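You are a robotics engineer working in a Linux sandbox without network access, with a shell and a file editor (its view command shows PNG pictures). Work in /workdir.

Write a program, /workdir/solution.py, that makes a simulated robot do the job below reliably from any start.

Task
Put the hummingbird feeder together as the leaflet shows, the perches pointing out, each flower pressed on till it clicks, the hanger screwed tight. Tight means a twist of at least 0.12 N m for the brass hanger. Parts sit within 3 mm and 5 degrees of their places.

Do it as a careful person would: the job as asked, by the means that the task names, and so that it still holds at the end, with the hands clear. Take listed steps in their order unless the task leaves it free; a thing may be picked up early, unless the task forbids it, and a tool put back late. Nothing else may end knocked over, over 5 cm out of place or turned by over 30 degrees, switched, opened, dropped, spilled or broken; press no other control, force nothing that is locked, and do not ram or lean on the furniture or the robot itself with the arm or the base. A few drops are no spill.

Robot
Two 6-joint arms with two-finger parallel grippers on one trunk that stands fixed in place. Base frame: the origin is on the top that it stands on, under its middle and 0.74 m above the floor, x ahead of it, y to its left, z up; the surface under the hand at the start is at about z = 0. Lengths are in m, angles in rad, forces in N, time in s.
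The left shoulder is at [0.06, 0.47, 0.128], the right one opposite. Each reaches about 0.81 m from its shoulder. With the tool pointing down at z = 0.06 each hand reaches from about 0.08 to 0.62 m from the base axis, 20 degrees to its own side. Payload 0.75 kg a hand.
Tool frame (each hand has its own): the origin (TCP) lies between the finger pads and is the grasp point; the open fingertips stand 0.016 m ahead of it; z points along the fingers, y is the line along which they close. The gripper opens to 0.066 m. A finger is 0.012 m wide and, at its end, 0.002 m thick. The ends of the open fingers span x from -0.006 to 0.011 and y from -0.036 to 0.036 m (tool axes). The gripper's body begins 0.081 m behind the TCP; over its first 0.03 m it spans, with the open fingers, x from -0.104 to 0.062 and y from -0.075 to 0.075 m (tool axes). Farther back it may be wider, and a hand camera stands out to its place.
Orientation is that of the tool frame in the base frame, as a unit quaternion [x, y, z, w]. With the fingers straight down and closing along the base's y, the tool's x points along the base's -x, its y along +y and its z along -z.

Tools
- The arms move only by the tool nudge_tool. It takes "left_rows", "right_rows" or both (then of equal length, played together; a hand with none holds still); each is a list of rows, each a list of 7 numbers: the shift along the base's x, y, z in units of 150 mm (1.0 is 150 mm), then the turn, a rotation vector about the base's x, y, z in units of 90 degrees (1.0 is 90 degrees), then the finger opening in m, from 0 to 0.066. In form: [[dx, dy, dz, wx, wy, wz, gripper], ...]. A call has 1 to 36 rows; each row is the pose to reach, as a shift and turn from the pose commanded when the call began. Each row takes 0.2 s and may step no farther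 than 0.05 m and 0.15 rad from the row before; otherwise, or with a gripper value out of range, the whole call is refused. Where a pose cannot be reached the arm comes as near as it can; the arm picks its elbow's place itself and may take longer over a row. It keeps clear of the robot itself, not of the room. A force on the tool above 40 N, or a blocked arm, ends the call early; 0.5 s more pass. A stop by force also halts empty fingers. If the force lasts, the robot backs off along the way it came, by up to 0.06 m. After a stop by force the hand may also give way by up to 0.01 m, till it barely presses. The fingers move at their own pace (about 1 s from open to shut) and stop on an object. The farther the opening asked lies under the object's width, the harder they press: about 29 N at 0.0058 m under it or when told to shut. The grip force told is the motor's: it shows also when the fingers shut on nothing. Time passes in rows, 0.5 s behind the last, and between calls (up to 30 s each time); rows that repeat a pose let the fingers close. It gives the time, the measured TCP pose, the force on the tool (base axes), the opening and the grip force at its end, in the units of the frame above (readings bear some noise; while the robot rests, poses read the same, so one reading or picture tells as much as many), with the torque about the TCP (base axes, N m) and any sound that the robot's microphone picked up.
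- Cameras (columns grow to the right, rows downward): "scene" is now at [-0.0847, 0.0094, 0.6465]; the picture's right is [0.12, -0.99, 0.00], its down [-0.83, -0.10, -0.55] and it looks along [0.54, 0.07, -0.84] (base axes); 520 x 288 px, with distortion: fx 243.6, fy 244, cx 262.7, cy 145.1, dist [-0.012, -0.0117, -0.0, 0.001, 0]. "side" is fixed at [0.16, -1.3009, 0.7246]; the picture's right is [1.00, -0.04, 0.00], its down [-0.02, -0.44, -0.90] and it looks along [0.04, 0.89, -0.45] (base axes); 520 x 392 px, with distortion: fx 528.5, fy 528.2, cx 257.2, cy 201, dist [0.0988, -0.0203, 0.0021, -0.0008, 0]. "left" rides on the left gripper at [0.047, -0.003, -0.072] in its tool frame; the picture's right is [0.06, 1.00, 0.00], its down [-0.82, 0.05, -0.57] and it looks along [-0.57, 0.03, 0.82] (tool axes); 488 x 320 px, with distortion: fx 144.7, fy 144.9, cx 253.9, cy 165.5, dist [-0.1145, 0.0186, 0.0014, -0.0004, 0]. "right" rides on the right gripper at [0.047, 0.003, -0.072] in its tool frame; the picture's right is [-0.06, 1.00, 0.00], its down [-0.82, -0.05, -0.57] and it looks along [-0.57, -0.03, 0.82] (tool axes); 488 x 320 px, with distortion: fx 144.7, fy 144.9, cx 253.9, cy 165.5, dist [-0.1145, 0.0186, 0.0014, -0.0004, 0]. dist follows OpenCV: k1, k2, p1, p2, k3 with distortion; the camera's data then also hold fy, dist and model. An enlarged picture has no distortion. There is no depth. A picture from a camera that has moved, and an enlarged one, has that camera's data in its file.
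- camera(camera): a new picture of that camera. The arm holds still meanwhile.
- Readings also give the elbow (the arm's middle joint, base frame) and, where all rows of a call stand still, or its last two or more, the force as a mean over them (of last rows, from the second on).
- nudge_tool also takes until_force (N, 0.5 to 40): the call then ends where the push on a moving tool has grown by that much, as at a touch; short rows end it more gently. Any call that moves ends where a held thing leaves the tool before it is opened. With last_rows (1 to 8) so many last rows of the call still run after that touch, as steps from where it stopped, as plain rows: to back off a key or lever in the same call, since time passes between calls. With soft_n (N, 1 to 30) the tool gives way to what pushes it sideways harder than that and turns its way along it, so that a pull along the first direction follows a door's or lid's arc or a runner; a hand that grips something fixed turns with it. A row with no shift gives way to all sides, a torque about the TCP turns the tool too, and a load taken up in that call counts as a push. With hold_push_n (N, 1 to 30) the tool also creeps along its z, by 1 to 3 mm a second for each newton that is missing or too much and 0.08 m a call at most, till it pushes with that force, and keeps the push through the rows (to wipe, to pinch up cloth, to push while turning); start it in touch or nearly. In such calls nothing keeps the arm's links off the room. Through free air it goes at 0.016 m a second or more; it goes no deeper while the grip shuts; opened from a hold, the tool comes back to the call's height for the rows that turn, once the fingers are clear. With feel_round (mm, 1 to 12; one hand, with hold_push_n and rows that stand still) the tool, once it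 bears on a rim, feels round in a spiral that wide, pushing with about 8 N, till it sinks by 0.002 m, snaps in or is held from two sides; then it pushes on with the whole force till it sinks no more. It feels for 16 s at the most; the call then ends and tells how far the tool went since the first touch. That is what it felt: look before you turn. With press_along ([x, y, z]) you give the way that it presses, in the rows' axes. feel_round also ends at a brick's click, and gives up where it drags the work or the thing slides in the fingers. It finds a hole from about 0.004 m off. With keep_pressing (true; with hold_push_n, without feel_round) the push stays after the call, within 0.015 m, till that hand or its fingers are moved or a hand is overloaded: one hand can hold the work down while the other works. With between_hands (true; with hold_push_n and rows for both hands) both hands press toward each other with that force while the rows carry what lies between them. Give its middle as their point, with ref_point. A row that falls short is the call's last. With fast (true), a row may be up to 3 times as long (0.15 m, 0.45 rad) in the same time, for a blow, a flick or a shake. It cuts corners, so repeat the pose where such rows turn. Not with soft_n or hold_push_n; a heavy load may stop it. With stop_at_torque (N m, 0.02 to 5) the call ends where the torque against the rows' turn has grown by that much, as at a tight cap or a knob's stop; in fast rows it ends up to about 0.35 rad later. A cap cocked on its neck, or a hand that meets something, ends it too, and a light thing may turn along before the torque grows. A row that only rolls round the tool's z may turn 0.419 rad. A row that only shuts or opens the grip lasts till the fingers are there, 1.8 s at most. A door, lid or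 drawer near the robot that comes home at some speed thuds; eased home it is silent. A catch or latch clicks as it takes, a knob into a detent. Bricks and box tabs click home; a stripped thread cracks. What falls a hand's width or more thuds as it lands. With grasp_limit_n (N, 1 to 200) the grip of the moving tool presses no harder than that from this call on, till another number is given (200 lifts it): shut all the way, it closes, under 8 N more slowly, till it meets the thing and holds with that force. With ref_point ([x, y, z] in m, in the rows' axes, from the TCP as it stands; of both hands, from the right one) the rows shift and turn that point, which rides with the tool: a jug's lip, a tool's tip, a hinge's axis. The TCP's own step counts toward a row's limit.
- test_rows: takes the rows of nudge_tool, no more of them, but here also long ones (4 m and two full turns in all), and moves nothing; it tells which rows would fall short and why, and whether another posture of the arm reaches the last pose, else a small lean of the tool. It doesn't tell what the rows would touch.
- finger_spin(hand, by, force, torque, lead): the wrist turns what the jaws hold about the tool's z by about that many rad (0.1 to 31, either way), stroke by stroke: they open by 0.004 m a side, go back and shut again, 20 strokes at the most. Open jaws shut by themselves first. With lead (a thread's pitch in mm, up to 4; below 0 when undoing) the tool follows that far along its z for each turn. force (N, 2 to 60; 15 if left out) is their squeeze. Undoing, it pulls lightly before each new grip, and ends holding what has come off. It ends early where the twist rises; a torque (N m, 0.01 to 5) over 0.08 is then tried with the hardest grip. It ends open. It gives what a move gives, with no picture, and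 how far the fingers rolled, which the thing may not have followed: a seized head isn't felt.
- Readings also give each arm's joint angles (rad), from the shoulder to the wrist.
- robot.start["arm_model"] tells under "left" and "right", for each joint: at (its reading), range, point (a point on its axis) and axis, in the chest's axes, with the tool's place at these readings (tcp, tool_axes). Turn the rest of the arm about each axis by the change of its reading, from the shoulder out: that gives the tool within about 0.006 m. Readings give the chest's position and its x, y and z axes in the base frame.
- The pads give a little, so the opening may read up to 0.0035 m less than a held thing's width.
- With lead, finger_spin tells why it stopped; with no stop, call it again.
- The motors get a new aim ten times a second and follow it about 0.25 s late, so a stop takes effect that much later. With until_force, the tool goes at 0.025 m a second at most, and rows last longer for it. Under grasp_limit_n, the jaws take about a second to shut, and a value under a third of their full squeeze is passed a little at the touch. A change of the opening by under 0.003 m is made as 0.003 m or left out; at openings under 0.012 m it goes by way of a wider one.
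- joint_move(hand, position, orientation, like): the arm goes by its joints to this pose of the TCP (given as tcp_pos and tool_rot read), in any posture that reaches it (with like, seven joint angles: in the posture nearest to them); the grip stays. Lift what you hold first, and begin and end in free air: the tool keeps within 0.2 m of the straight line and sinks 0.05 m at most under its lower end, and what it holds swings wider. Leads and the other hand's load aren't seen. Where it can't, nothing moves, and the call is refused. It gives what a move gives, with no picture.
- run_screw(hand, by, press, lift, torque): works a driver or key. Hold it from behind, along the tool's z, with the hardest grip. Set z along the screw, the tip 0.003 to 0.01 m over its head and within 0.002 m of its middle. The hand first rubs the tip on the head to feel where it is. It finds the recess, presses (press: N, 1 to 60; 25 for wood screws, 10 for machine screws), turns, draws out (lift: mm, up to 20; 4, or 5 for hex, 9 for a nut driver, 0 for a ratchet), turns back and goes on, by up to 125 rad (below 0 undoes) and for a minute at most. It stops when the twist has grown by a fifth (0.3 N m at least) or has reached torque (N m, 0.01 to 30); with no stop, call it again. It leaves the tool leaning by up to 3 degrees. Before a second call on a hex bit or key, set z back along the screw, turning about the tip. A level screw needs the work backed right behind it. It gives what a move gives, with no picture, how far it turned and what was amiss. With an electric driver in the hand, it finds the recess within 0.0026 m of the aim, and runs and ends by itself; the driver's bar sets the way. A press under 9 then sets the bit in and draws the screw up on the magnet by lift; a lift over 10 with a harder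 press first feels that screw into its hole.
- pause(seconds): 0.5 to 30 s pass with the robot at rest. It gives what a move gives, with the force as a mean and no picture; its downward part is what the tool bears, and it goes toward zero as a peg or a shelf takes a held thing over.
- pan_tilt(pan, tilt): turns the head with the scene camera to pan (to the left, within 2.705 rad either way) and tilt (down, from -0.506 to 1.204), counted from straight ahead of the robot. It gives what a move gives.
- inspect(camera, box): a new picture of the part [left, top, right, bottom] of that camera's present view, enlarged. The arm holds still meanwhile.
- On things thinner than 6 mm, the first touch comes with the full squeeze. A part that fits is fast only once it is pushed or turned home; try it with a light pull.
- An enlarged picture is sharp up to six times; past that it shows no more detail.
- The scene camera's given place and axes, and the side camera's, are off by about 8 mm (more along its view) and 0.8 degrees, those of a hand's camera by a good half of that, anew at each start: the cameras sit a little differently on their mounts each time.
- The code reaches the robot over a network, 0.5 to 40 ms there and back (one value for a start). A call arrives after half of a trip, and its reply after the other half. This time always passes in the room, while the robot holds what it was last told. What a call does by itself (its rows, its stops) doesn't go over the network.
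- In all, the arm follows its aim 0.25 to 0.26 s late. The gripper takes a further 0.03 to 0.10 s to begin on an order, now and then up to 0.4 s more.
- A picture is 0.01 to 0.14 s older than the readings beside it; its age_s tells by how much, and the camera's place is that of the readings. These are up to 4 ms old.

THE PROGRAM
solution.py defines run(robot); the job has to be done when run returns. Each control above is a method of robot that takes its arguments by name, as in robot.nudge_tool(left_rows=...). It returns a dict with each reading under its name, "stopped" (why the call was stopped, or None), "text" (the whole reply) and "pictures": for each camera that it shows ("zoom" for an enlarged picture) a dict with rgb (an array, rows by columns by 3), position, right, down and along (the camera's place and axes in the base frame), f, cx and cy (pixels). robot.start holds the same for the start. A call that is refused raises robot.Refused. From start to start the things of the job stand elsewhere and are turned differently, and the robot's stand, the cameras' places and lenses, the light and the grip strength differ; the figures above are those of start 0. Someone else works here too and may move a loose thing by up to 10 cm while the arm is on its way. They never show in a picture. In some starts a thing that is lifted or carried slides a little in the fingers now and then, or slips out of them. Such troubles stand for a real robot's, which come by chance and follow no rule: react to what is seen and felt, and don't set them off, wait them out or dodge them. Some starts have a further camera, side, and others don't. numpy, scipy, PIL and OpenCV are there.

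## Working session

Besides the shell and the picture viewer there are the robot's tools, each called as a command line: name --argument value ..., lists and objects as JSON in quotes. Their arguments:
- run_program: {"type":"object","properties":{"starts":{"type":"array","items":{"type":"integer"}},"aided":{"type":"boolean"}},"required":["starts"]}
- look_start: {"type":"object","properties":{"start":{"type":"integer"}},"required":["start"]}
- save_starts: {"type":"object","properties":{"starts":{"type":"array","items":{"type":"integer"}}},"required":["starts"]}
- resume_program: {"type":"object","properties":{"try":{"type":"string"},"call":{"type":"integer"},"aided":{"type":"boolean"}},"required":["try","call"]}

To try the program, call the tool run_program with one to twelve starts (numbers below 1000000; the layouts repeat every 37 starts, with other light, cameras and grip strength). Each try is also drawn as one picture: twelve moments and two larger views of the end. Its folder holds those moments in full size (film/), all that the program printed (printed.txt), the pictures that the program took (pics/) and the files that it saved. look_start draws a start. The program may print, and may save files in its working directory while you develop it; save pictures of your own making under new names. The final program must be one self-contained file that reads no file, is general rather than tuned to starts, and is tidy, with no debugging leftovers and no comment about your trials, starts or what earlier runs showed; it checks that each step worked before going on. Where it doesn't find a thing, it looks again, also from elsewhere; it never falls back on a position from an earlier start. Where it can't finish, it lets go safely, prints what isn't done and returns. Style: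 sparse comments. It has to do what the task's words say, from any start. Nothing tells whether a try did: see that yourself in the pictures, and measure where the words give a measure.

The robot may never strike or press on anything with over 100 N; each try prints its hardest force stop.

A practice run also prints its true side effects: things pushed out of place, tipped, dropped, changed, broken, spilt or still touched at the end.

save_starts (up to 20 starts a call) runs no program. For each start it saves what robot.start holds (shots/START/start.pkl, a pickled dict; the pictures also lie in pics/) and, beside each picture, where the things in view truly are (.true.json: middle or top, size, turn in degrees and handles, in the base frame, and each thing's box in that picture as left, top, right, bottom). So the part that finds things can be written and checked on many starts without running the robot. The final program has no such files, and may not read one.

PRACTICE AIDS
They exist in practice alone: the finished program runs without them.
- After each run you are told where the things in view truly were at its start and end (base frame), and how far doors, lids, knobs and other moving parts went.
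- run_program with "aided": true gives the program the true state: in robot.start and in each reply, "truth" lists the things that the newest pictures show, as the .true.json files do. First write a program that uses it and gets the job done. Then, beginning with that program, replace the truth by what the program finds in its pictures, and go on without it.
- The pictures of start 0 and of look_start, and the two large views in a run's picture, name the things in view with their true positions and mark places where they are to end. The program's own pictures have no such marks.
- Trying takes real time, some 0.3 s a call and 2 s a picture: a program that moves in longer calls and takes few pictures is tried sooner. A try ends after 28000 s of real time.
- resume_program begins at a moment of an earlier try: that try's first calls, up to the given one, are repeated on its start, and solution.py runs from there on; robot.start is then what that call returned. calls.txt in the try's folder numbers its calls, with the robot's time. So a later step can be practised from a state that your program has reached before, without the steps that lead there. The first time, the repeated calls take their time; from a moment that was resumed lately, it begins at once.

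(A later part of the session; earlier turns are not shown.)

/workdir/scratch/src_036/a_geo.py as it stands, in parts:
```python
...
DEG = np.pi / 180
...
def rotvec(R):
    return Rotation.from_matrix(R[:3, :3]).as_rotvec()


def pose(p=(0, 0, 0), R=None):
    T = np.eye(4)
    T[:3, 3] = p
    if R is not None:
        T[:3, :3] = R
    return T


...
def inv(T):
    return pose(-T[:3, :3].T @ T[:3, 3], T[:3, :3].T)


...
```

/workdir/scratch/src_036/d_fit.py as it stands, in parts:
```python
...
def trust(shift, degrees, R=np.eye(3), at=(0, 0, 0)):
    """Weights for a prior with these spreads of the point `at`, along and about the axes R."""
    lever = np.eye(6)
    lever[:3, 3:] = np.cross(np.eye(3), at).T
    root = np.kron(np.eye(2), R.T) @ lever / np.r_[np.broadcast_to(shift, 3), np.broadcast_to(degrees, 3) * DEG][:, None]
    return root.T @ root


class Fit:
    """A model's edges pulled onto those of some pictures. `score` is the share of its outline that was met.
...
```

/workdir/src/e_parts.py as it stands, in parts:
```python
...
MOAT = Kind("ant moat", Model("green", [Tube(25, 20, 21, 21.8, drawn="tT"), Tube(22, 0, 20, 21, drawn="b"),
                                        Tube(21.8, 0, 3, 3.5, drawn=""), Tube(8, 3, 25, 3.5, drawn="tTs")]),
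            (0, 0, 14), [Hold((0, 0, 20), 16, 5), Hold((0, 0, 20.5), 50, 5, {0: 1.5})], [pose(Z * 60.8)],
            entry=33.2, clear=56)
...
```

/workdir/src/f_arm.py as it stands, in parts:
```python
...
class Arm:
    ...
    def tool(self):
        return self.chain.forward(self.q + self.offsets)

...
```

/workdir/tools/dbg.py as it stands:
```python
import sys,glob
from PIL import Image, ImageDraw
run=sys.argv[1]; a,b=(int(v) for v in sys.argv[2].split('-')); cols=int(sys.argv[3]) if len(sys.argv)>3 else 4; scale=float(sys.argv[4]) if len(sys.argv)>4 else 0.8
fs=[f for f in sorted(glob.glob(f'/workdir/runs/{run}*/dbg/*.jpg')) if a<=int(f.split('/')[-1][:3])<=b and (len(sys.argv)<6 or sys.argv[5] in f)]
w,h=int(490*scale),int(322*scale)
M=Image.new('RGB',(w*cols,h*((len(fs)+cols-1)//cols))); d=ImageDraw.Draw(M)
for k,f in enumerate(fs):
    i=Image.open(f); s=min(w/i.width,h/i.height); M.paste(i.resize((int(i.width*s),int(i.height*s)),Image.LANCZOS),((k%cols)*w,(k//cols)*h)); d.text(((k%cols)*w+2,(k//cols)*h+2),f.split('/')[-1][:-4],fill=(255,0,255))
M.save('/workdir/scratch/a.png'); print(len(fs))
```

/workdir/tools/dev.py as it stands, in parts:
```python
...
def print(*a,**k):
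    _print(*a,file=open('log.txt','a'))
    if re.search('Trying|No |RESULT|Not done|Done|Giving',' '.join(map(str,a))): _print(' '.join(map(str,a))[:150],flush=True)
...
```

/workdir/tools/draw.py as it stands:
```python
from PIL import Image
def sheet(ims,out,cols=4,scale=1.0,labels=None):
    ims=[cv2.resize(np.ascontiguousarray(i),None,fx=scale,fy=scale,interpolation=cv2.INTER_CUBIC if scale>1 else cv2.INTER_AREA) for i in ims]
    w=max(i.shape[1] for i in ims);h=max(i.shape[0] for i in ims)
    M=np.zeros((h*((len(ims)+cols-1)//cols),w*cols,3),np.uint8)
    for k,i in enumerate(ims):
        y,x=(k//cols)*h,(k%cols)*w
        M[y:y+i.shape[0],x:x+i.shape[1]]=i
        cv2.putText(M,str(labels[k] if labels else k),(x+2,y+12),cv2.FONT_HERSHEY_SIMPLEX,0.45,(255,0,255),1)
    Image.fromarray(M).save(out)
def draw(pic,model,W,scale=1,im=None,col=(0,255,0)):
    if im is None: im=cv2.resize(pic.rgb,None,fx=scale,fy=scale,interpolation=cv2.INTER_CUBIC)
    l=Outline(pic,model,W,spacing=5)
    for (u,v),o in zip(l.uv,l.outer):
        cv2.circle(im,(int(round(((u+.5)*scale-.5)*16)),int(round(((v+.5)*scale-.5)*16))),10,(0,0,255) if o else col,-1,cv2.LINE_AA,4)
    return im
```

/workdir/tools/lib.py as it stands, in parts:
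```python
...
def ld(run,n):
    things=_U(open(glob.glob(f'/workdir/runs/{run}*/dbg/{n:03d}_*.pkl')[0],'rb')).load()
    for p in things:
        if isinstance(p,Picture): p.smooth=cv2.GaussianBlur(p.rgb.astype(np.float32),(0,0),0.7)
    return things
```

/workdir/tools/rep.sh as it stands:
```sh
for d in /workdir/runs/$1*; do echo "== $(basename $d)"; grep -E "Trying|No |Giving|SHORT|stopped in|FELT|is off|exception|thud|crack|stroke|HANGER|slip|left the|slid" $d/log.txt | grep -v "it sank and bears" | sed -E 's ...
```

```bash
cd /workdir && sh tools/rep.sh 039 200
```

```text
== 039_start10
Trying again: the views of the left hand do not agree
[ 180   233]   lower .. ![ 1.7 -3.2 14.4]F12 FELT[ 4.9 -0.5  0.9] gap 14.0
[ 403   500]   lower .. ![ 1.5  1.7 17.8]F10 FELT[-1.  -4.1  2.1] gap 13.3
[ 434   548]   lower .. ![ 0.6  2.7 17. ]F11 FELT[0.9 7.7 8.4] gap 13.4
No bee guard sits well on the seat.
[ 529   681]   lower .. ![ 0.5  0.4 15.5]F6 FELT[ 2.2 -0.   2.1] gap 13.4
[ 567   729]   lower .. ![-0.3  1.6 16.4]F6 FELT[-0.8  0.2  2.5] gap 32.8
[ 670   861]   lower .. ![-0.6  0.  16.8]F4 FELT[-0.4 -0.3  1.5] gap 31.4
[ 776  1017]   lower .. ![1.1 0.3 7. ]F10 FELT[ 6.8 -4.4  0.1] gap 23.5
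No hanger sits well on the seat.
[1395  1818]    >> nudge_tool stopped in row 3 (right hand): the held thing left the tool; the commanded pose is now the measured one
[1396  1819]    SHORT stopped in row 3 (ri wanted [ 71.6  22.5 195.9  -4.5  99.9   1.9] q [ 71.2  21.5 194.6  -4.6 100.3   2.4] slack 204
Trying again: the right arm was stopped: stopped in row 3 (right hand): the held thing left the tool; the commanded pose is now the measured one
== 039_start11
[ 122   161]   lower .. ![ 0.8 -0.9 14.6]F16 FELT[-4.1  4.7  0.6] gap 14.2
[ 154   210]   lower .. ![-0.8 -0.6 14.2]F12 FELT[-0.9  3.2  0.4] gap 14.2
No cover sits well on the seat.
[ 511   663]   lower .. ![ 0.4 -0.6 16.5]F8 FELT[ 1.  -3.1  1.3] gap 13.2
[ 558   718]   lower .. ![ 0.2  0.3 19.1]F13 FELT[ 2.  -4.5  1.2] gap 31.2
[ 591   763]   lower .. ![-1.3  0.7 18.3]F12 FELT[-0.1 -3.9  0.7] gap 31.4
[ 787   993]   stroke -7/16 4/14 11/15 11/18 10/18 9/19 8/16 10/18 13/20 6/17 16/18 14/16 10/19 -8/12 -10/3 tips [ -0.3   0.  109.7]
[ 816  1031]   stroke 6/13 0/18 15/17 14/18 8/16 9/19 8/16 12/18 13/18 12/16 10/20 14/19 9/18 9/17 10/18 12/21 10/18 10/16 -14/13 -11/5 tips [  0.    0.4 106.4]
[ 845  1070]   stroke 3/13 0/16 12/17 13/16 9/16 15/16 9/17 10/16 13/20 9/17 11/18 8/17 12/18 14/22 11/18 14/20 12/17 9/17 -7/15 -9/-0 tips [ -0.4   2.  107.9]
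[ 874  1108]   stroke -10/13 -1/18 15/18 11/17 12/16 12/16 13/17 11/16 11/17 10/20 13/18 13/18 14/19 11/16 10/19 12/17 12/20 9/17 -8/14 -9/1 tips [ -0.4   0.5 107.9]
[ 897  1140]   stroke 6/14 7/14 13/16 15/18 16/18 13/16 17/18 15/16 20/16 22/21 25/18 36/20 -1/9 -7/3 tips [ -1.1  -0.4 107.3]
[ 914  1160]   stroke 9/11 7/18 22/16 35/17 -5/10 -6/7 tips [  0.5   0.9 108.7]
== 039_start12
Trying again: the views of the left hand do not agree
Trying again: the perch does not go onto its seat
Trying again: the perch does not go onto its seat
[ 626   750]   lower .. ![ 0.4  1.  18.1]F11 FELT[ 1.2 -1.1  2.6] gap 31.4
No ant moat sits well on the seat.
Trying again: no ant moat is in sight
Trying again: no ant moat is in sight
Trying again: no ant moat is in sight
Trying again: no ant moat is in sight
Trying again: no ant moat is in sight
Trying again: no ant moat is in sight
Trying again: no ant moat is in sight
Trying again: no ant moat is in sight
Trying again: no ant moat is in sight
== 039_start13
[ 148   196]   lower .. ![ 0.5  0.2 13.8]F15 FELT[-0.9  1.5  1.5] gap 14.1
[ 282   388]   lower .. ![-0.  -0.6  5.5]F10 FELT[-6.   4.1  5.6] gap 5.5
[ 295   417]   lower .. ![-0.9 -0.7  5.4]F12 FELT[-6.2  3.9  5.4] gap 5.5
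Trying again: the gasket sits badly in the fingers
[ 300   426]    >> nudge_tool stopped in row 12 (left hand): the held thing left the tool; the commanded pose is now the measured one
[ 301   427]    SHORT stopped in row 12 (l wanted [ 92.8 -12.4 231.4   2.   97.5  28.8] q [ 99.1 -13.7 211.    1.9 115.8  -6.4] slack 114
Trying again: the cover does not go onto its seat
[ 410   566]   lower .. ![ 1.1  3.3 24.9]F10 FELT[-2.2 -3.2  0.4] gap 31.0
[ 618   836]   lower .. ![ 1.   2.4 17.9]F6 FELT[4.  6.7 9.2] gap 13.5
No bee guard sits well on the seat.
[ 692   928]   lower .. ![ 0.1  1.5 16.3]F1 FELT[0.1 1.  1.7] gap 31.4
[ 932  1237]   stroke -4/16 -2/15 14/16 9/16 9/17 9/18 7/17 7/17 9/20 10/18 12/17 7/19 11/18 -11/12 -5/8 tips [ -2.2  -0.  106.1]
[ 963  1278]   stroke 9/13 5/15 6/14 10/18 12/18 12/19 8/18 11/19 8/20 7/20 12/17 10/18 9/21 11/19 9/18 9/20 7/14 7/15 -9/9 -9/5 tips [  2.7  -5.5 108.5]
[ 994  1320]   stroke 3/16 -7/15 6/14 10/15 6/15 7/19 9/19 7/17 7/20 6/17 6/17 2/19 11/18 6/16 8/17 8/19 7/17 9/20 -11/14 -4/8 tips [  0.3   1.8 105. ]
[1024  1360]   stroke -10/17 -7/16 7/15 7/17 11/17 6/18 8/18 6/16 10/19 9/17 9/17 6/18 5/20 4/19 9/19 3/16 5/18 9/16 -11/12 -12/8 tips [  0.2  -1.3 107. ]
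[1055  1400]   stroke -6/16 0/15 6/18 7/17 8/17 10/18 11/17 6/22 7/17 7/18 9/17 9/17 8/16 3/17 9/19 9/17 18/16 22/18 -10/15 -13/3 tips [ -1.5  -1.1 107.6]
[1072  1425]   stroke 7/13 10/16 38/15 -5/13 -15/6 tips [  1.3   0.6 106.3]
[1090  1446]   stroke 5/16 2/15 3/14 1/16 33/18 40/16 -4/14 -12/3 tips [  1.4   0.1 103.9]
A perch is off its seat.
A perch is off its seat.
[1139  1542]   lower .. ![ 0.7 -2.6 16. ]F16 FELT[-8.7  6.  16. ] gap 14.1
[1153  1566]   lower .. ![ 4.4 -7.5 28.6]F27 FELT[-6.5 -3.  16.6] gap 14.1
[1164  1591]   lower .. ![ 0.6 -2.1 17. ]F18 FELT[ 6.5  8.1 17. ] gap 14.1
[1178  1618]   lower .. ![ 0.5 -2.1 18. ]F25 FELT[-9.3  6.2 18.2] gap 14.1
Trying again: the perch does not go onto its seat
[1224  1682]   lower .. ![-0.8 -2.  14.6]F12 FELT[-0.2 -0.9  0.9] gap 14.1
== 039_start14
Trying again: the perch is not where it was
[ 226   278]   lower .. ![ 0.6 -0.5 11.4]F2 FELT[ 0.4 -0.1  0.8] gap 14.2
Trying again: the perch does not go onto its seat
[ 613   719]   lower .. ![ 0.4  0.3 17.9]F10 FELT[-0.2 -0.5  6.5] gap 31.4
[ 756   892]   lower .. ![-0.1 -1.5  4.5]F9 FELT[ 0.2  1.9 -0.4] gap 23.6
[ 790   932]   stroke -4/17 4/18 9/14 10/17 6/18 2/20 9/16 4/16 10/20 8/17 5/17 8/18 5/18 9/21 7/19 9/18 9/18 11/17 -9/13 -10/7 tips [ -0.1  -0.6 109.4]
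[ 819   971]   stroke -7/15 -6/18 5/15 9/21 5/16 6/15 6/17 9/17 9/18 8/17 7/19 6/16 5/17 9/20 10/18 7/21 8/18 6/18 -12/12 -9/5 tips [ -1.    0.  106.8]
[ 850  1010]   stroke -7/15 -6/16 3/18 6/15 5/18 5/16 8/20 8/15 11/17 6/17 7/19 5/21 6/16 10/20 6/19 11/16 13/19 11/17 -9/14 -12/4 tips [ -0.1  -0.3 109. ]
[ 879  1048]   stroke 4/17 2/14 5/18 8/16 7/17 3/17 5/18 10/17 8/19 3/19 10/19 9/15 8/19 12/18 7/20 12/17 7/17 12/19 -9/14 -6/6 tips [ -1.3   0.  105.6]
[ 895  1072]   stroke 1/15 2/18 22/13 29/18 33/16 -6/15 -10/1 tips [  2.2   4.1 108.1]
[ 911  1086]   stroke -6/16 -9/16 24/17 33/18 2/10 -4/2 tips [  2.1   1.2 110.3]
== 039_start15
Trying again: the views of the left hand do not agree
Trying again: the right arm finds no way to [  70. -296.  185.]
Trying again: the cover does not go onto its seat
Trying again: the cover does not go onto its seat
[ 455   602]   lower .. ![-0.4  1.7 17.3]F9 FELT[ 1.8 -5.7  1.2] gap 13.4
[ 786  1006]   lower .. ![-0.1 -0.   4.1]F11 FELT[0.2 1.2 1.2] gap 23.6
[ 816  1041]   stroke -4/13 1/18 3/16 0/18 7/18 2/17 2/18 9/19 4/18 7/16 4/17 8/18 4/18 8/20 6/18 -11/14 -8/4 tips [ -1.4  -0.6 107.7]
[ 847  1081]   stroke -13/16 -10/17 8/14 7/16 8/17 7/19 6/20 4/16 5/18 3/17 5/16 6/18 6/19 9/17 6/20 3/19 4/18 7/18 -11/11 -9/8 tips [  0.3  -2.1 107.5]
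[ 875  1119]   stroke -7/16 -9/18 8/14 7/17 5/18 6/16 7/17 4/17 2/15 4/19 7/16 4/19 11/18 8/18 7/17 10/19 7/20 5/20 -12/13 -9/4 tips [ -0.2  -2.2 105.5]
[ 907  1160]   stroke -1/17 -4/17 7/15 5/19 5/17 11/15 8/16 4/18 9/18 1/17 4/16 4/19 2/19 10/19 7/20 10/18 9/18 7/18 -16/12 -12/7 tips [ -0.7  -1.3 106.6]
[ 931  1192]   stroke 2/17 6/16 9/16 5/18 9/18 15/16 19/18 21/17 27/18 38/17 -1/11 -13/5 tips [  0.9  -1.  108.5]
[ 947  1211]   stroke 7/15 10/17 45/17 1/12 -11/5 tips [  2.8   0.3 111.8]
A perch is off its seat.
A perch is off its seat.
A perch is off its seat.
A perch is off its seat.
[1005  1326]   lower .. ![-0.2 -2.5 20.9]F32 FELT[-0.5  2.4 11.2] gap 14.2
== 039_start16
Trying again: the views of the left hand do not agree
[ 580   753]   lower .. ![ 0.9  1.4 18.5]F8 FELT[0.4 4.  3.6] gap 31.3
[ 708   914]   lower .. ![ 0.4 -1.2  2.9]F7 FELT[ 0.9 -1.1 -0.3] gap 23.6
[ 745   959]   stroke 0/16 2/15 12/16 11/19 12/16 13/17 11/20 13/17 12/18 10/17 10/18 12/18 8/17 13/18 11/19 15/17 11/17 12/18 -9/10 -6/11 tips [ -0.6   0.6 108. ]
[ 776  1000]   stroke 0/12 11/16 9/15 13/18 13/19 17/19 10/17 14/19 16/18 13/16 12/16 13/20 12/17 13/18 10/19 11/16 11/17 11/20 -11/9 -8/4 tips [ -0.2  -0.3 109.3]
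[ 805  1039]   stroke 4/15 7/14 11/16 14/20 10/16 13/20 11/18 13/18 15/18 10/16 15/20 9/18 8/18 11/15 12/20 10/15 12/19 12/17 -9/11 -10/10 tips [ -0.2  -0.5 111.7]
[ 836  1080]   stroke -5/17 -2/16 11/15 12/18 13/18 13/16 12/19 13/18 12/19 11/15 9/19 13/17 13/17 10/18 13/18 11/18 15/18 18/19 -18/11 -15/6 tips [ -0.5  -0.6 109.4]
[ 851  1103]   stroke 8/14 14/16 31/17 40/17 -1/14 -8/3 tips [  1.4   0.8 105.7]
[ 865  1116]   stroke -9/12 -5/18 16/16 42/20 -3/15 -13/-0 tips [ -0.4  -1.7 109. ]
== 039_start9
No gasket sits well on the seat.
No gasket sits well on the seat.
Trying again: the cover does not go onto its seat
[ 389   480]   lower .. ![ 0.3  0.5 23.5]F5 FELT[-1.3  0.8 -1. ] gap 30.6
[ 520   658]   lower .. ![ 0.7  0.3 14.1]F4 FELT[1.6 2.  1.2] gap 13.4
[ 557   703]   lower .. ![ 0.9 -1.8 16.6]F12 FELT[-0.4 -0.8  1.3] gap 31.4
Trying again: the right arm finds no way to [344.  86.  98.]
Trying again: the right arm finds no way to [346.  85.  97.]
Trying again: the right arm finds no way to [346.  85.  97.]
Trying again: the right arm finds no way to [346.  85.  97.]
Trying again: the right arm finds no way to [346.  85.  97.]
Trying again: the right arm finds no way to [346.  85.  98.]
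Trying again: the right arm finds no way to [346.  85.  98.]
Trying again: the right arm finds no way to [346.  85.  97.]
Trying again: the right arm finds no way to [346.  85.  97.]
Trying again: the right arm finds no way to [346.  85.  97.]
```

```bash
cd /workdir && grep -n -B22 -A10 "No ant moat sits" runs/039_start12/log.txt | cut -c1-260; ls runs/039_start12 runs/039_start12/film | head -40
```

```text
237-[ 667   800]   held #159 score 0.86/0.36 share 0.78 hold moved [-1.   0.1  2.3] [0.6 3.5 0.1]
238-[ 668   800]   feeder #160 score 0.91/0.78 share 0.62 [ 2.3  0.4 -1.   0.1  0.  -0.1]
239-[ 676   808]   lower [-0.9 -0.9 20.4] [ 1.2  0.6 21.3] [-0.1 -0.7 22.5] [-0.  -0.5 22.5] [-0.  -0.4 22.5] ![-0.1 -1.  14.7]F3 ![-0.1 -0.4 12.7]F2
240-[ 680   812]    >> nudge_tool heard: snap
241-[ 680   812]   seat ![-0.3 -0.5  7.5]F2 ![-0.5  0.4  2.3]F6 ![-0.3  0.7  2.2]F7 ![-0.1  0.1  1.3]F12
242-[ 684   816]   feeder #161 score 0.94/0.73 share 0.42 [-0.1 -0.1  1.1 -0.8  0.9 -0.5]
243-[ 684   816]   follow flower #162 score 0.99/0.94 share 1.00 [ 0.5 -0.1  1.3 -0.4 -3.5  0.7]
244-[ 684   816]   confirm flower True real 1082
245-[ 686   821] CHECKPOINT flower call 686 t 821.2
246-[ 691   821]   feeder #163 score 0.93/0.83 share 1.00 [222.7   6.   -8.5] tilt 1@12 yaw -44
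247-[ 691   821] survey #164
248-[ 695   827] identify ant moat #165 #166 score 0.97/0.99 share 1.00 [342.  339.5  11.5] tilt 0@-76 yaw 0 TRUE [341. 340.  23.] [0.01, 0.035] 0
249-[ 695   827]   grasp left lay width 16 pitch 0 tilt 0 side 149 skew [0. 0. 0.] tests 13
250-[ 697   830]   follow ant moat #167 score 0.95/0.96 share 0.91 [-0.3 -0.1 -0.  -0.  -0.2 -0.9]
251-[ 704   837]   picked gap 14.7 force 32.6
252-[ 704   837]   vantage [ 21.4 -13.   56. ] tilt 0 side 149 at [221.6   4.9  90.4]
253-[ 706   840]   held #168 score 0.71/0.82 share 0.62 hold moved [-0.   0.1 -0.1] [-0.3 -0.2  4. ]
254-[ 707   840]   feeder #169 score 0.89/0.88 share 0.67 [ 3.8  3.  -1.6  0.4 -0.1  1.7]
255-[ 715   848]   lower [-0.2 -0.6 35.8] [-0.3 -0.4 35.4] [ 0.5  0.6 33.6] [ 0.7  0.5 36.3] [-0.5 -0.3 38.5] ![ 0.7  0.2 34.1]F3 ![ 0.2  0.6 29. ]F2
256-[ 723   857]   seat ![ 0.3 -0.3 27.5]F3 ![ 0.2 -0.  20.7]F2 ![-0.2  0.3 14.3]F2 ![ 0.1 -0.1  9.2]F3 ![-0.4  0.9  2.9]F2 ![-0.4  0.9  2.2]F8 ![-0.4  0.6  2.1]F14 ![-0.4  0.7  2. ]F19
257-[ 727   866]   feeder #170 score 0.82/0.71 share 0.61 [-1.   0.9  0.6 -0.   0.3 -0.1]
258-[ 727   866]   follow ant moat #171 score 0.08/0.22 share 0.85 [  4.1 -13.7   0.4  -1.7   0.1   0.4]
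259:No ant moat sits well on the seat.
260-[ 727   866]   confirm ant moat False real 1159
261-[ 731   872] identify ant moat #172 #173 NONE
262-[ 731   872] no guess ant moat [270.6 -85.5] #174
263-[ 737   876]   feeder #175 score 0.92/0.84 share 1.00 [222.8   7.5  -8.8] tilt 0@8 yaw -44
264-[ 737   876] survey #176
265-[ 741   882] no guess ant moat [229.9 191.4] #177
266-[ 743   884] no guess ant moat [205.9 245.4] #178
267-[ 747   889] no guess ant moat [443.4 289.9] #179
268-[ 749   891] no guess ant moat [477.9 244.9] #180
269-[ 757   910] no guess ant moat [339.4  28.9] #181
runs/039_start12:
calls.txt
dbg
film
film.png
log.txt
pics
printed.txt
solution.py

runs/039_start12/film:
00_0s.png
01_46s.png
02_82s.png
03_134s.png
04_199s.png
05_317s.png
06_432s.png
07_627s.png
08_733s.png
09_902s.png
10_1059s.png
11_1261s.png
```

```bash
cd /workdir && python3 tools/dbg.py 039_start12 165-176 4 0.9; sed -n 715,728p runs/039_start12/calls.txt | cut -c1-260
```

```text
12
715 848.2 s nudge_tool
716 849.2 s nudge_tool
717 850.3 s nudge_tool
718 851.4 s nudge_tool
719 852.5 s nudge_tool
720 853.6 s nudge_tool
721 854.6 s nudge_tool
722 855.7 s nudge_tool
723 856.8 s nudge_tool
724 857.7 s nudge_tool
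725 859.0 s nudge_tool
726 865.7 s nudge_tool
727 865.7 s inspect
728 868.8 s nudge_tool
```

View /workdir/scratch/a.png

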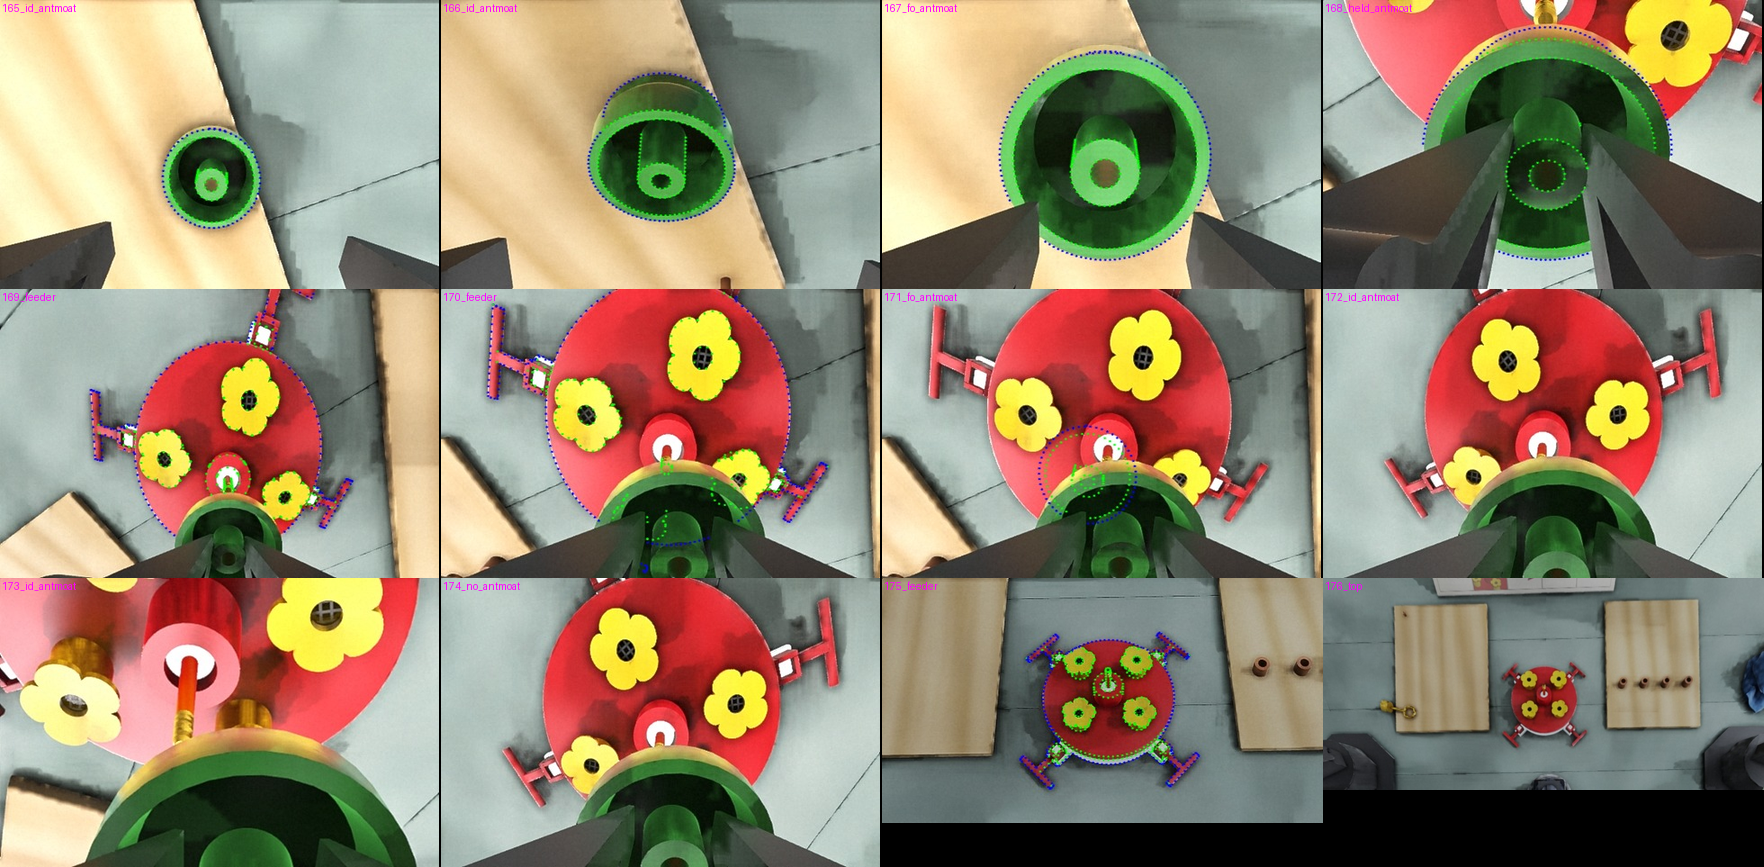

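```bash
cd /workdir && python3 tools/dbg.py 039_start12 168-173 3 1.3; ls runs/039_start12/pics | sed -n 1,5p; for s in 11 14 16; do n=$(grep "confirm ant moat" runs/039_start$s/log.txt | tail -1 | sed -E 's/\[ *([0-9]+).*/\1/'); sed -n "$((n-5)),$((n))p" runs/039_start$s/calls.txt | tr '\n' ';'; echo; done; tail -12 runs/039_start12/printed.txt | cut -c1-600
```

```text
6
000_left.json
000_left.png
000_right.json
000_right.png
000_scene.json
698 881.3 s nudge_tool;699 882.2 s nudge_tool;700 883.1 s nudge_tool;701 884.5 s nudge_tool;702 886.8 s nudge_tool;703 886.8 s inspect;
694 810.7 s nudge_tool;695 811.6 s nudge_tool;696 812.5 s nudge_tool;697 813.9 s nudge_tool;698 815.8 s nudge_tool;699 815.8 s inspect;
653 833.7 s nudge_tool;654 834.6 s nudge_tool;655 835.6 s nudge_tool;656 836.9 s nudge_tool;657 838.7 s nudge_tool;658 838.7 s inspect;
Trying again: the perch does not go onto its seat
No ant moat sits well on the seat.
Trying again: no ant moat is in sight
Trying again: no ant moat is in sight
Trying again: no ant moat is in sight
Trying again: no ant moat is in sight
Trying again: no ant moat is in sight
Trying again: no ant moat is in sight
Trying again: no ant moat is in sight
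Trying again: no ant moat is in sight
Trying again: no ant moat is in sight
too many troubles
```

View /workdir/scratch/a.png

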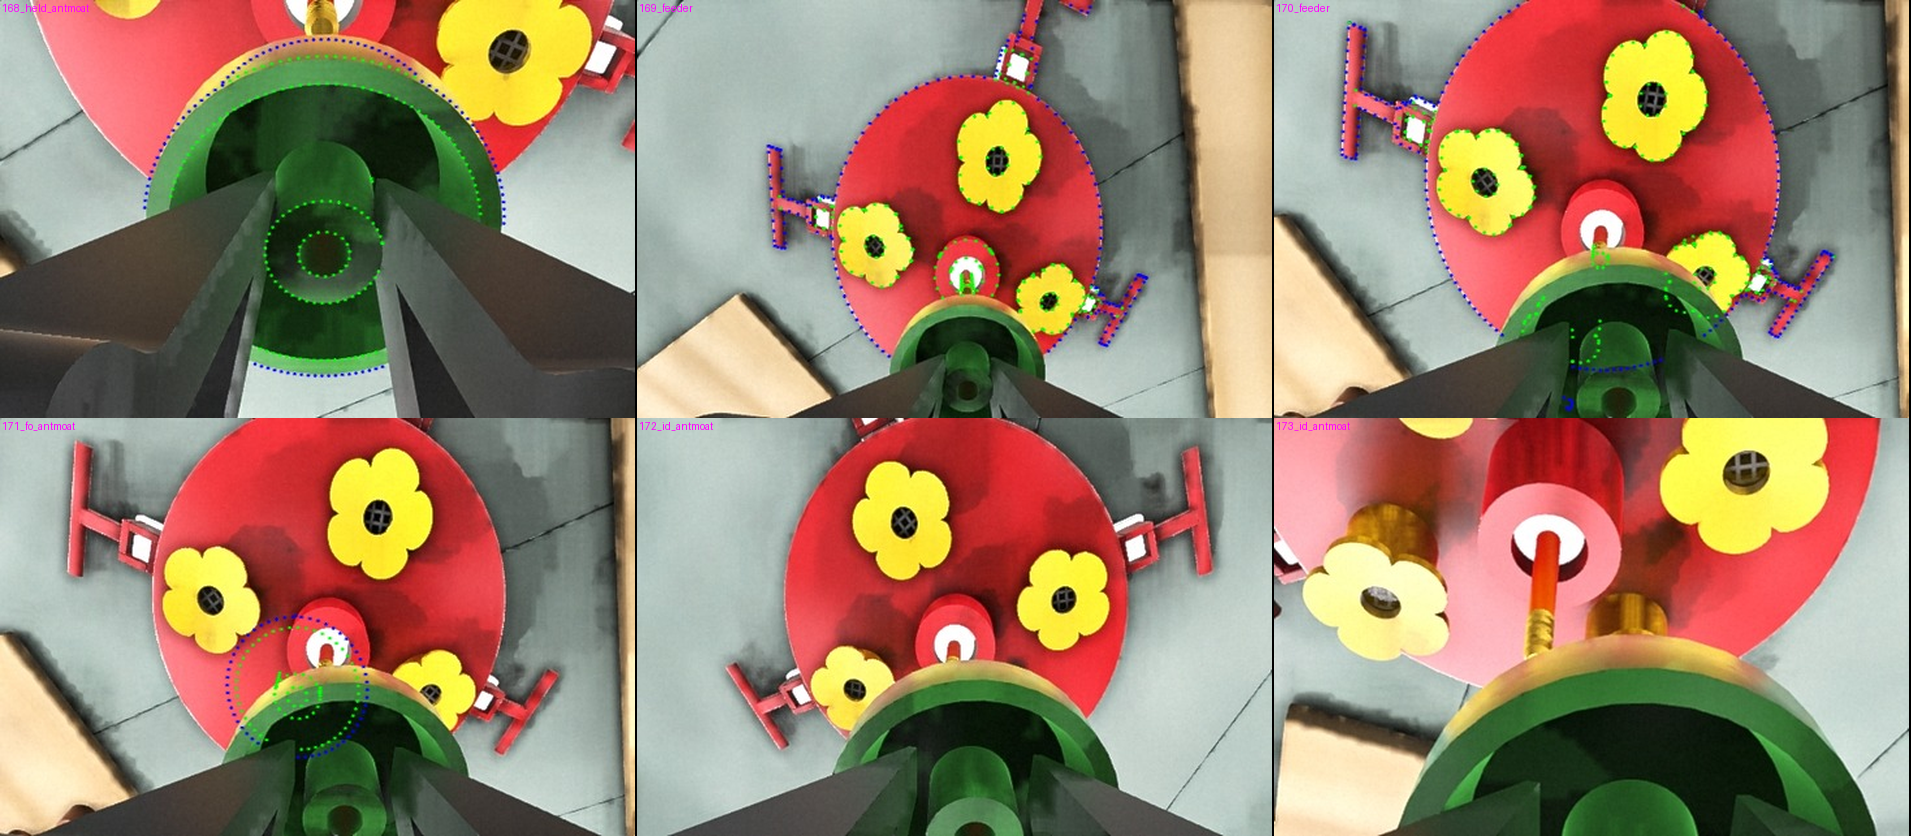

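```bash
cd /workdir && cat tools/lib.py; cat > scratch/t1.py <<'E'
exec(open('tools/lib.py').read())
for n in (168,169,170,171,172,177):
    try:
        o=ld('039_start12',n); p=o[0]
        m=p.hidden[0][0]
        print(n, 'gap', 2*min(abs(c[1]) for s in m.shapes for c in s.corners), p.tool[:3,3].round(1))
    except Exception as e: print(n,e)
E
python3 scratch/t1.py
```

```text
import glob,pickle,sys
for _f in sorted(glob.glob('/workdir/src/[a-y]_*.py')):
    exec(compile(open(_f).read(),_f,'exec'))
np.set_printoptions(precision=2,suppress=True,linewidth=200)
exec(open('/workdir/tools/draw.py').read())
def load(run): return pickle.load(open(glob.glob(f'/workdir/runs/{run}*/log.pkl')[0],'rb'))
def load_ck(pattern):
    class U(pickle.Unpickler):
        def persistent_load(s,k): return None if k in('robot','Refused') else globals()[k]
    return U(open(glob.glob('/workdir/scratch/ck/'+pattern+'*')[0],'rb')).load()[0]
class _U(pickle.Unpickler):
    def persistent_load(s,k): return None if k in('robot','Refused') else globals()[k]
def ld(run,n):
    things=_U(open(glob.glob(f'/workdir/runs/{run}*/dbg/{n:03d}_*.pkl')[0],'rb')).load()
    for p in things:
        if isinstance(p,Picture): p.smooth=cv2.GaussianBlur(p.rgb.astype(np.float32),(0,0),0.7)
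    return things
168 gap 15.0 [242.1  -5.4 145.6]
169 gap 15.0 [242.1  -5.4 145.6]
170 gap 22.0 [232.    7.6 164.9]
171 gap 22.0 [232.    7.6 164.9]
172 list index out of range
177 gap 23.0 [202.6 227.3 139.4]
```

```bash
cd /workdir && cat tools/draw.py; cat > scratch/t1.py <<'E'
exec(open('tools/lib.py').read())
pic,load=ld('039_start12',168)
print(load.H[:3,3], rotvec(load.H)/DEG)
p=ld('039_start12',170)[0]
p.hidden=p.hidden[:1]
ims=[]
for dz in (0,-5,-10):
    W=p.tool@pose(Z*dz)@load.H
    f=Fit([p],MOAT.model,W,18,trust([4,4,4],[5,5,1]))
    f=Fit([p],MOAT.model,f.W,8,trust([4,4,4],[5,5,1]))
    H=inv(p.tool)@f.W
    print(dz,f.score,f.inner,f.share,H[:3,3],H[:3,2])
    im=p.rgb.copy(); draw(p,MOAT.model,f.W,1,im); ims.append(im)
from PIL import Image
Image.fromarray(np.hstack(ims)).save('scratch/a.png')
E
python3 scratch/t1.py
```

```text
from PIL import Image
def sheet(ims,out,cols=4,scale=1.0,labels=None):
    ims=[cv2.resize(np.ascontiguousarray(i),None,fx=scale,fy=scale,interpolation=cv2.INTER_CUBIC if scale>1 else cv2.INTER_AREA) for i in ims]
    w=max(i.shape[1] for i in ims);h=max(i.shape[0] for i in ims)
    M=np.zeros((h*((len(ims)+cols-1)//cols),w*cols,3),np.uint8)
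    for k,i in enumerate(ims):
        y,x=(k//cols)*h,(k%cols)*w
        M[y:y+i.shape[0],x:x+i.shape[1]]=i
        cv2.putText(M,str(labels[k] if labels else k),(x+2,y+12),cv2.FONT_HERSHEY_SIMPLEX,0.45,(255,0,255),1)
    Image.fromarray(M).save(out)
def draw(pic,model,W,scale=1,im=None,col=(0,255,0)):
    if im is None: im=cv2.resize(pic.rgb,None,fx=scale,fy=scale,interpolation=cv2.INTER_CUBIC)
    l=Outline(pic,model,W,spacing=5)
    for (u,v),o in zip(l.uv,l.outer):
        cv2.circle(im,(int(round(((u+.5)*scale-.5)*16)),int(round(((v+.5)*scale-.5)*16))),10,(0,0,255) if o else col,-1,cv2.LINE_AA,4)
    return im
[ 1.09  0.   29.82] [ 47.07 173.74   0.  ]
0 0.391832747563074 0.48363233539432493 0.4298245614035088 [-1.9  -0.58 31.11] [ 0.11  0.01 -0.99]
-5 1.0 0.9030237698989279 0.368 [-0.07 -0.57 21.05] [ 0.03  0.03 -1.  ]
-10 1.0 0.8958138189327085 0.36 [-0.04 -0.54 21.06] [ 0.03  0.03 -1.  ]
```

View /workdir/scratch/a.png

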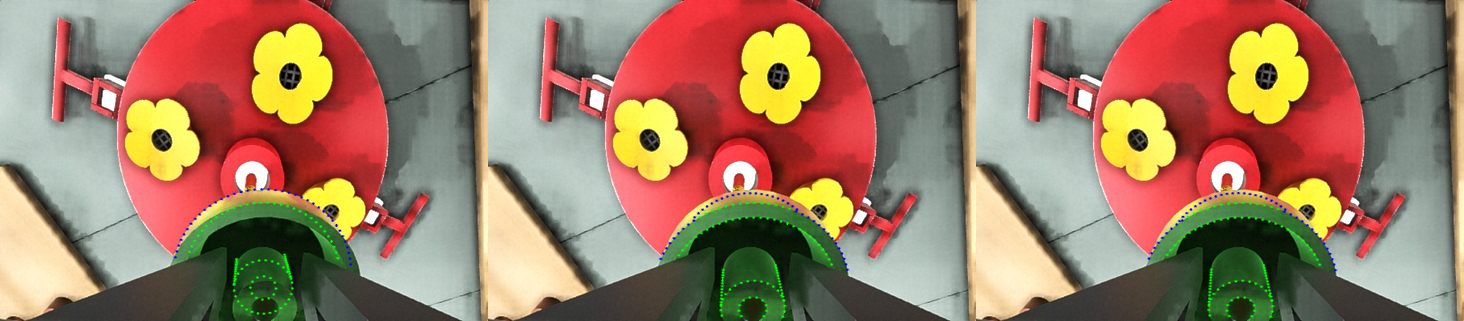

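```bash
cd /workdir && awk '/CHECKPOINT ant moat/{f=1} f' runs/039_start10/log.txt | cut -c1-250 | head -70
```

```text
[ 721   925] CHECKPOINT ant moat call 721 t 925.0
[ 726   925]   feeder #167 score 0.16/0.24 share 1.00 [263.  -36.6  -3.2] tilt 0@-57 yaw 10
[ 727   925]   feeder #168 score 0.16/0.24 share 1.00 [293.9 130.9   0.9] tilt 0@105 yaw -45
[ 728   925]   feeder #169 score 0.90/0.85 share 1.00 [274.9  28.8   7.4] tilt 1@-20 yaw -29
[ 728   925] survey #170
[ 732   942] identify hanger #171 #172 score 0.98/0.35 share 1.00 [209.9 156.4  13.8] tilt 89@35 yaw 125
[ 732   942]   grasp left standing width 24 pitch 48 tilt 41 side 215 skew [0. 0. 0.] tests 16
[ 734   948]   follow hanger #173 score 1.00/0.88 share 1.00 [ 0.2  0.5 -0.4  1.2  0.3 -0.6]
[ 741   955]   picked gap 24.1 force 31.0
[ 742   955]   held #174 score 0.90/0.98 share 0.96 hold moved [-1.3 -0.4 -0.4] [-3.7 -0.7 -2.8]
[ 750   969]   set down [271.  283.4  12. ] tilt 4@71 yaw -25
[ 754   977] identify hanger #175 #176 score 0.97/0.61 share 1.00 [270.4 282.4  12.8] tilt 1@161 yaw 149
[ 754   977]   grasp left lay width 24 pitch 0 tilt 1 side 146 skew [0. 0. 0.] tests 16
[ 756   980]   follow hanger #177 score 0.96/0.82 share 1.00 [-0.3 -0.2 -0.6  0.2  0.3 -0.8]
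[ 763   988]   picked gap 24.0 force 31.0
[ 763   988]   vantage [ 21.2 -13.2  31. ] tilt 0 side 148 at [273.   35.  110.1]
[ 765   991]   held #178 score 0.89/0.65 share 0.96 hold moved [ 1.7 -0.1 -1.2] [-0.1  2.9 -0.9]
[ 766   991]   feeder #179 score 0.89/0.87 share 0.66 [ 0.2 -0.   0.  -0.2  0.2  0.1]
[ 775  1016]    >> nudge_tool the left tool went since the first touch: [0.0058, -0.0052, -0.0071]
[ 776  1017]   lower [ 0.2 -0.   7.3] [ 0.6 -0.3  7.5] [-1.  -0.3  8.1] [-0.4  0.4  8.2] [0.1 0.6 8.6] ![1.1 0.4 7.1]F8 ![1.1 0.3 7. ]F10 FELT[ 6.8 -4.4  0.1] gap 23.5
[ 777  1018]   seat ![2.  2.3 1.9]F3
[ 781  1022]   feeder #180 score 0.86/0.88 share 0.99 [-3.7  2.1 -0.3  0.2 -0.5 -0.2]
[ 781  1022]   follow hanger #181 score 0.36/0.31 share 1.00 [  1.2 -10.   -0.3  -1.4   2.5  14.1]
[ 781  1022]   follow hanger #182 score 0.36/0.26 share 1.00 [ 4.1  7.7  0.2  0.9 -1.6 -6.1]
[ 781  1022]   follow hanger #183 score 0.29/0.38 share 1.00 [-5.6  6.9 -0.2 -0.8 -1.2 16.2]
[ 781  1022]   follow hanger #184 score 0.22/0.50 share 1.00 [-3.9  0.  -0.   1.4  0.2  0.4]
[ 781  1022]   follow hanger #185 score 0.31/0.46 share 1.00 [-9.5  3.5 -0.1  1.4  1.4 -6.5]
[ 781  1022]   follow hanger #186 score 0.26/0.45 share 1.00 [-2.1  3.4  0.3  3.8  0.8  2.7]
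No hanger sits well on the seat.
[ 781  1022]   confirm hanger False real 1510
[ 783  1025]    slow guesses 6.5
[ 785  1034] identify hanger #187 #188 NONE
[ 791  1038]   feeder #189 score 0.18/0.25 share 1.00 [253.3  -7.7   2.3] tilt 0@-146 yaw -64
[ 792  1038]   feeder #190 score 0.14/0.22 share 1.00 [292.  137.5   3.9] tilt 0@83 yaw -49
[ 793  1038]   feeder #191 score 0.86/0.85 share 1.00 [273.6  32.7   6.9] tilt 0@38 yaw -29
[ 793  1038] survey #192
[ 795  1049]    slow guesses 6.8
[ 797  1059] identify hanger #193 #194 NONE
[ 800  1069]    slow guesses 7.1
[ 802  1079] identify hanger #195 #196 score 0.93/0.88 share 1.00 [376.   28.4  11.3] tilt 52@-137 yaw 156
[ 802  1079]   grasp right standing width 24 pitch 48 tilt 12 side 213 skew [0. 0. 0.] tests 16
[ 804  1085]   follow hanger #197 score 0.95/0.90 share 1.00 [ 0.6 -0.5 -0.  -0.2 -0.2  0.6]
[ 811  1092]   picked gap 23.8 force 31.0
[ 812  1092]   held #198 score 0.98/0.94 share 0.91 hold moved [0.3 0.1 0.3] [-10.3  -1.2   8.1]
[ 819  1103]   set down [ 346.1 -223.6   10.9] tilt 1@157 yaw 67
[ 823  1112] identify hanger #199 #200 score 0.99/0.70 share 1.00 [ 345.7 -223.8   12.2] tilt 0@51 yaw 68
[ 823  1112]   grasp right standing width 24 pitch 0 tilt 0 side 216 skew [0. 0. 0.] tests 16
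[ 825  1116]   follow hanger #201 score 0.98/0.71 share 1.00 [ 0.8  0.6 -0.1  0.2 -0.1 -0.6]
[ 829  1121]   picked gap 24.1 force 30.4
[ 830  1121]   held #202 score 0.97/0.77 share 0.95 hold moved [-0.3  0.1  1.1] [-0.2 -0.4 -0.2]
[ 837  1129]   set down [ 344.9 -223.7   11.3] tilt 0@-85 yaw 72
[ 841  1135] identify hanger #203 #204 score 0.97/0.66 share 1.00 [ 345.2 -225.6   12.8] tilt 0@58 yaw 72
[ 841  1135]   grasp right standing width 24 pitch 0 tilt 0 side 223 skew [0. 0. 0.] tests 16
[ 843  1139]   follow hanger #205 score 0.96/0.72 share 1.00 [ 0.6 -0.  -0.2 -0.  -0.1 -0.1]
[ 848  1146]   picked gap 24.1 force 30.8
[ 849  1146]   held #206 score 0.99/0.81 share 0.95 hold moved [-0.3  0.1  1.3] [-0.3 -0.   0.3]
[ 856  1153]   set down [ 345.3 -223.6   10.9] tilt 0@-49 yaw 69
[ 860  1159] identify hanger #207 #208 score 0.95/0.75 share 1.00 [ 345.2 -225.3   12.9] tilt 1@52 yaw 68
[ 860  1159]   grasp right standing width 24 pitch 0 tilt 1 side 217 skew [0. 0. 0.] tests 16
[ 862  1163]   follow hanger #209 score 0.98/0.77 share 1.00 [ 0.9 -0.4 -0.4 -0.1 -0.1  0.3]
[ 869  1171]   picked gap 24.1 force 31.1
[ 870  1171]   held #210 score 0.99/0.72 share 0.96 hold moved [0.2 0.  1.3] [-0.1  0.   0. ]
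[ 877  1178]   set down [ 345.8 -222.9   11.2] tilt 1@-122 yaw 71
[ 881  1185] identify hanger #211 #212 score 0.97/0.63 share 1.00 [ 346.1 -224.3   11.3] tilt 1@50 yaw 71
[ 881  1185]   grasp right standing width 24 pitch 0 tilt 1 side 230 skew [0. 0. 0.] tests 16
[ 883  1189]   follow hanger #213 score 0.96/0.76 share 1.00 [ 0.4 -0.4  0.4 -0.6 -0.4 -0.3]
[ 890  1196]   picked gap 23.599999999999998 force 31.1
[ 891  1196]   held #214 score 0.99/0.76 share 0.94 hold moved [-0.1  0.2  0.7] [-0.6 -0.4  0.6]
[ 898  1204]   set down [ 346.1 -223.8   11.3] tilt 1@-75 yaw 61
[ 902  1210] identify hanger #215 #216 score 0.96/0.77 share 1.00 [ 346.8 -225.1   11.4] tilt 1@54 yaw 60
```

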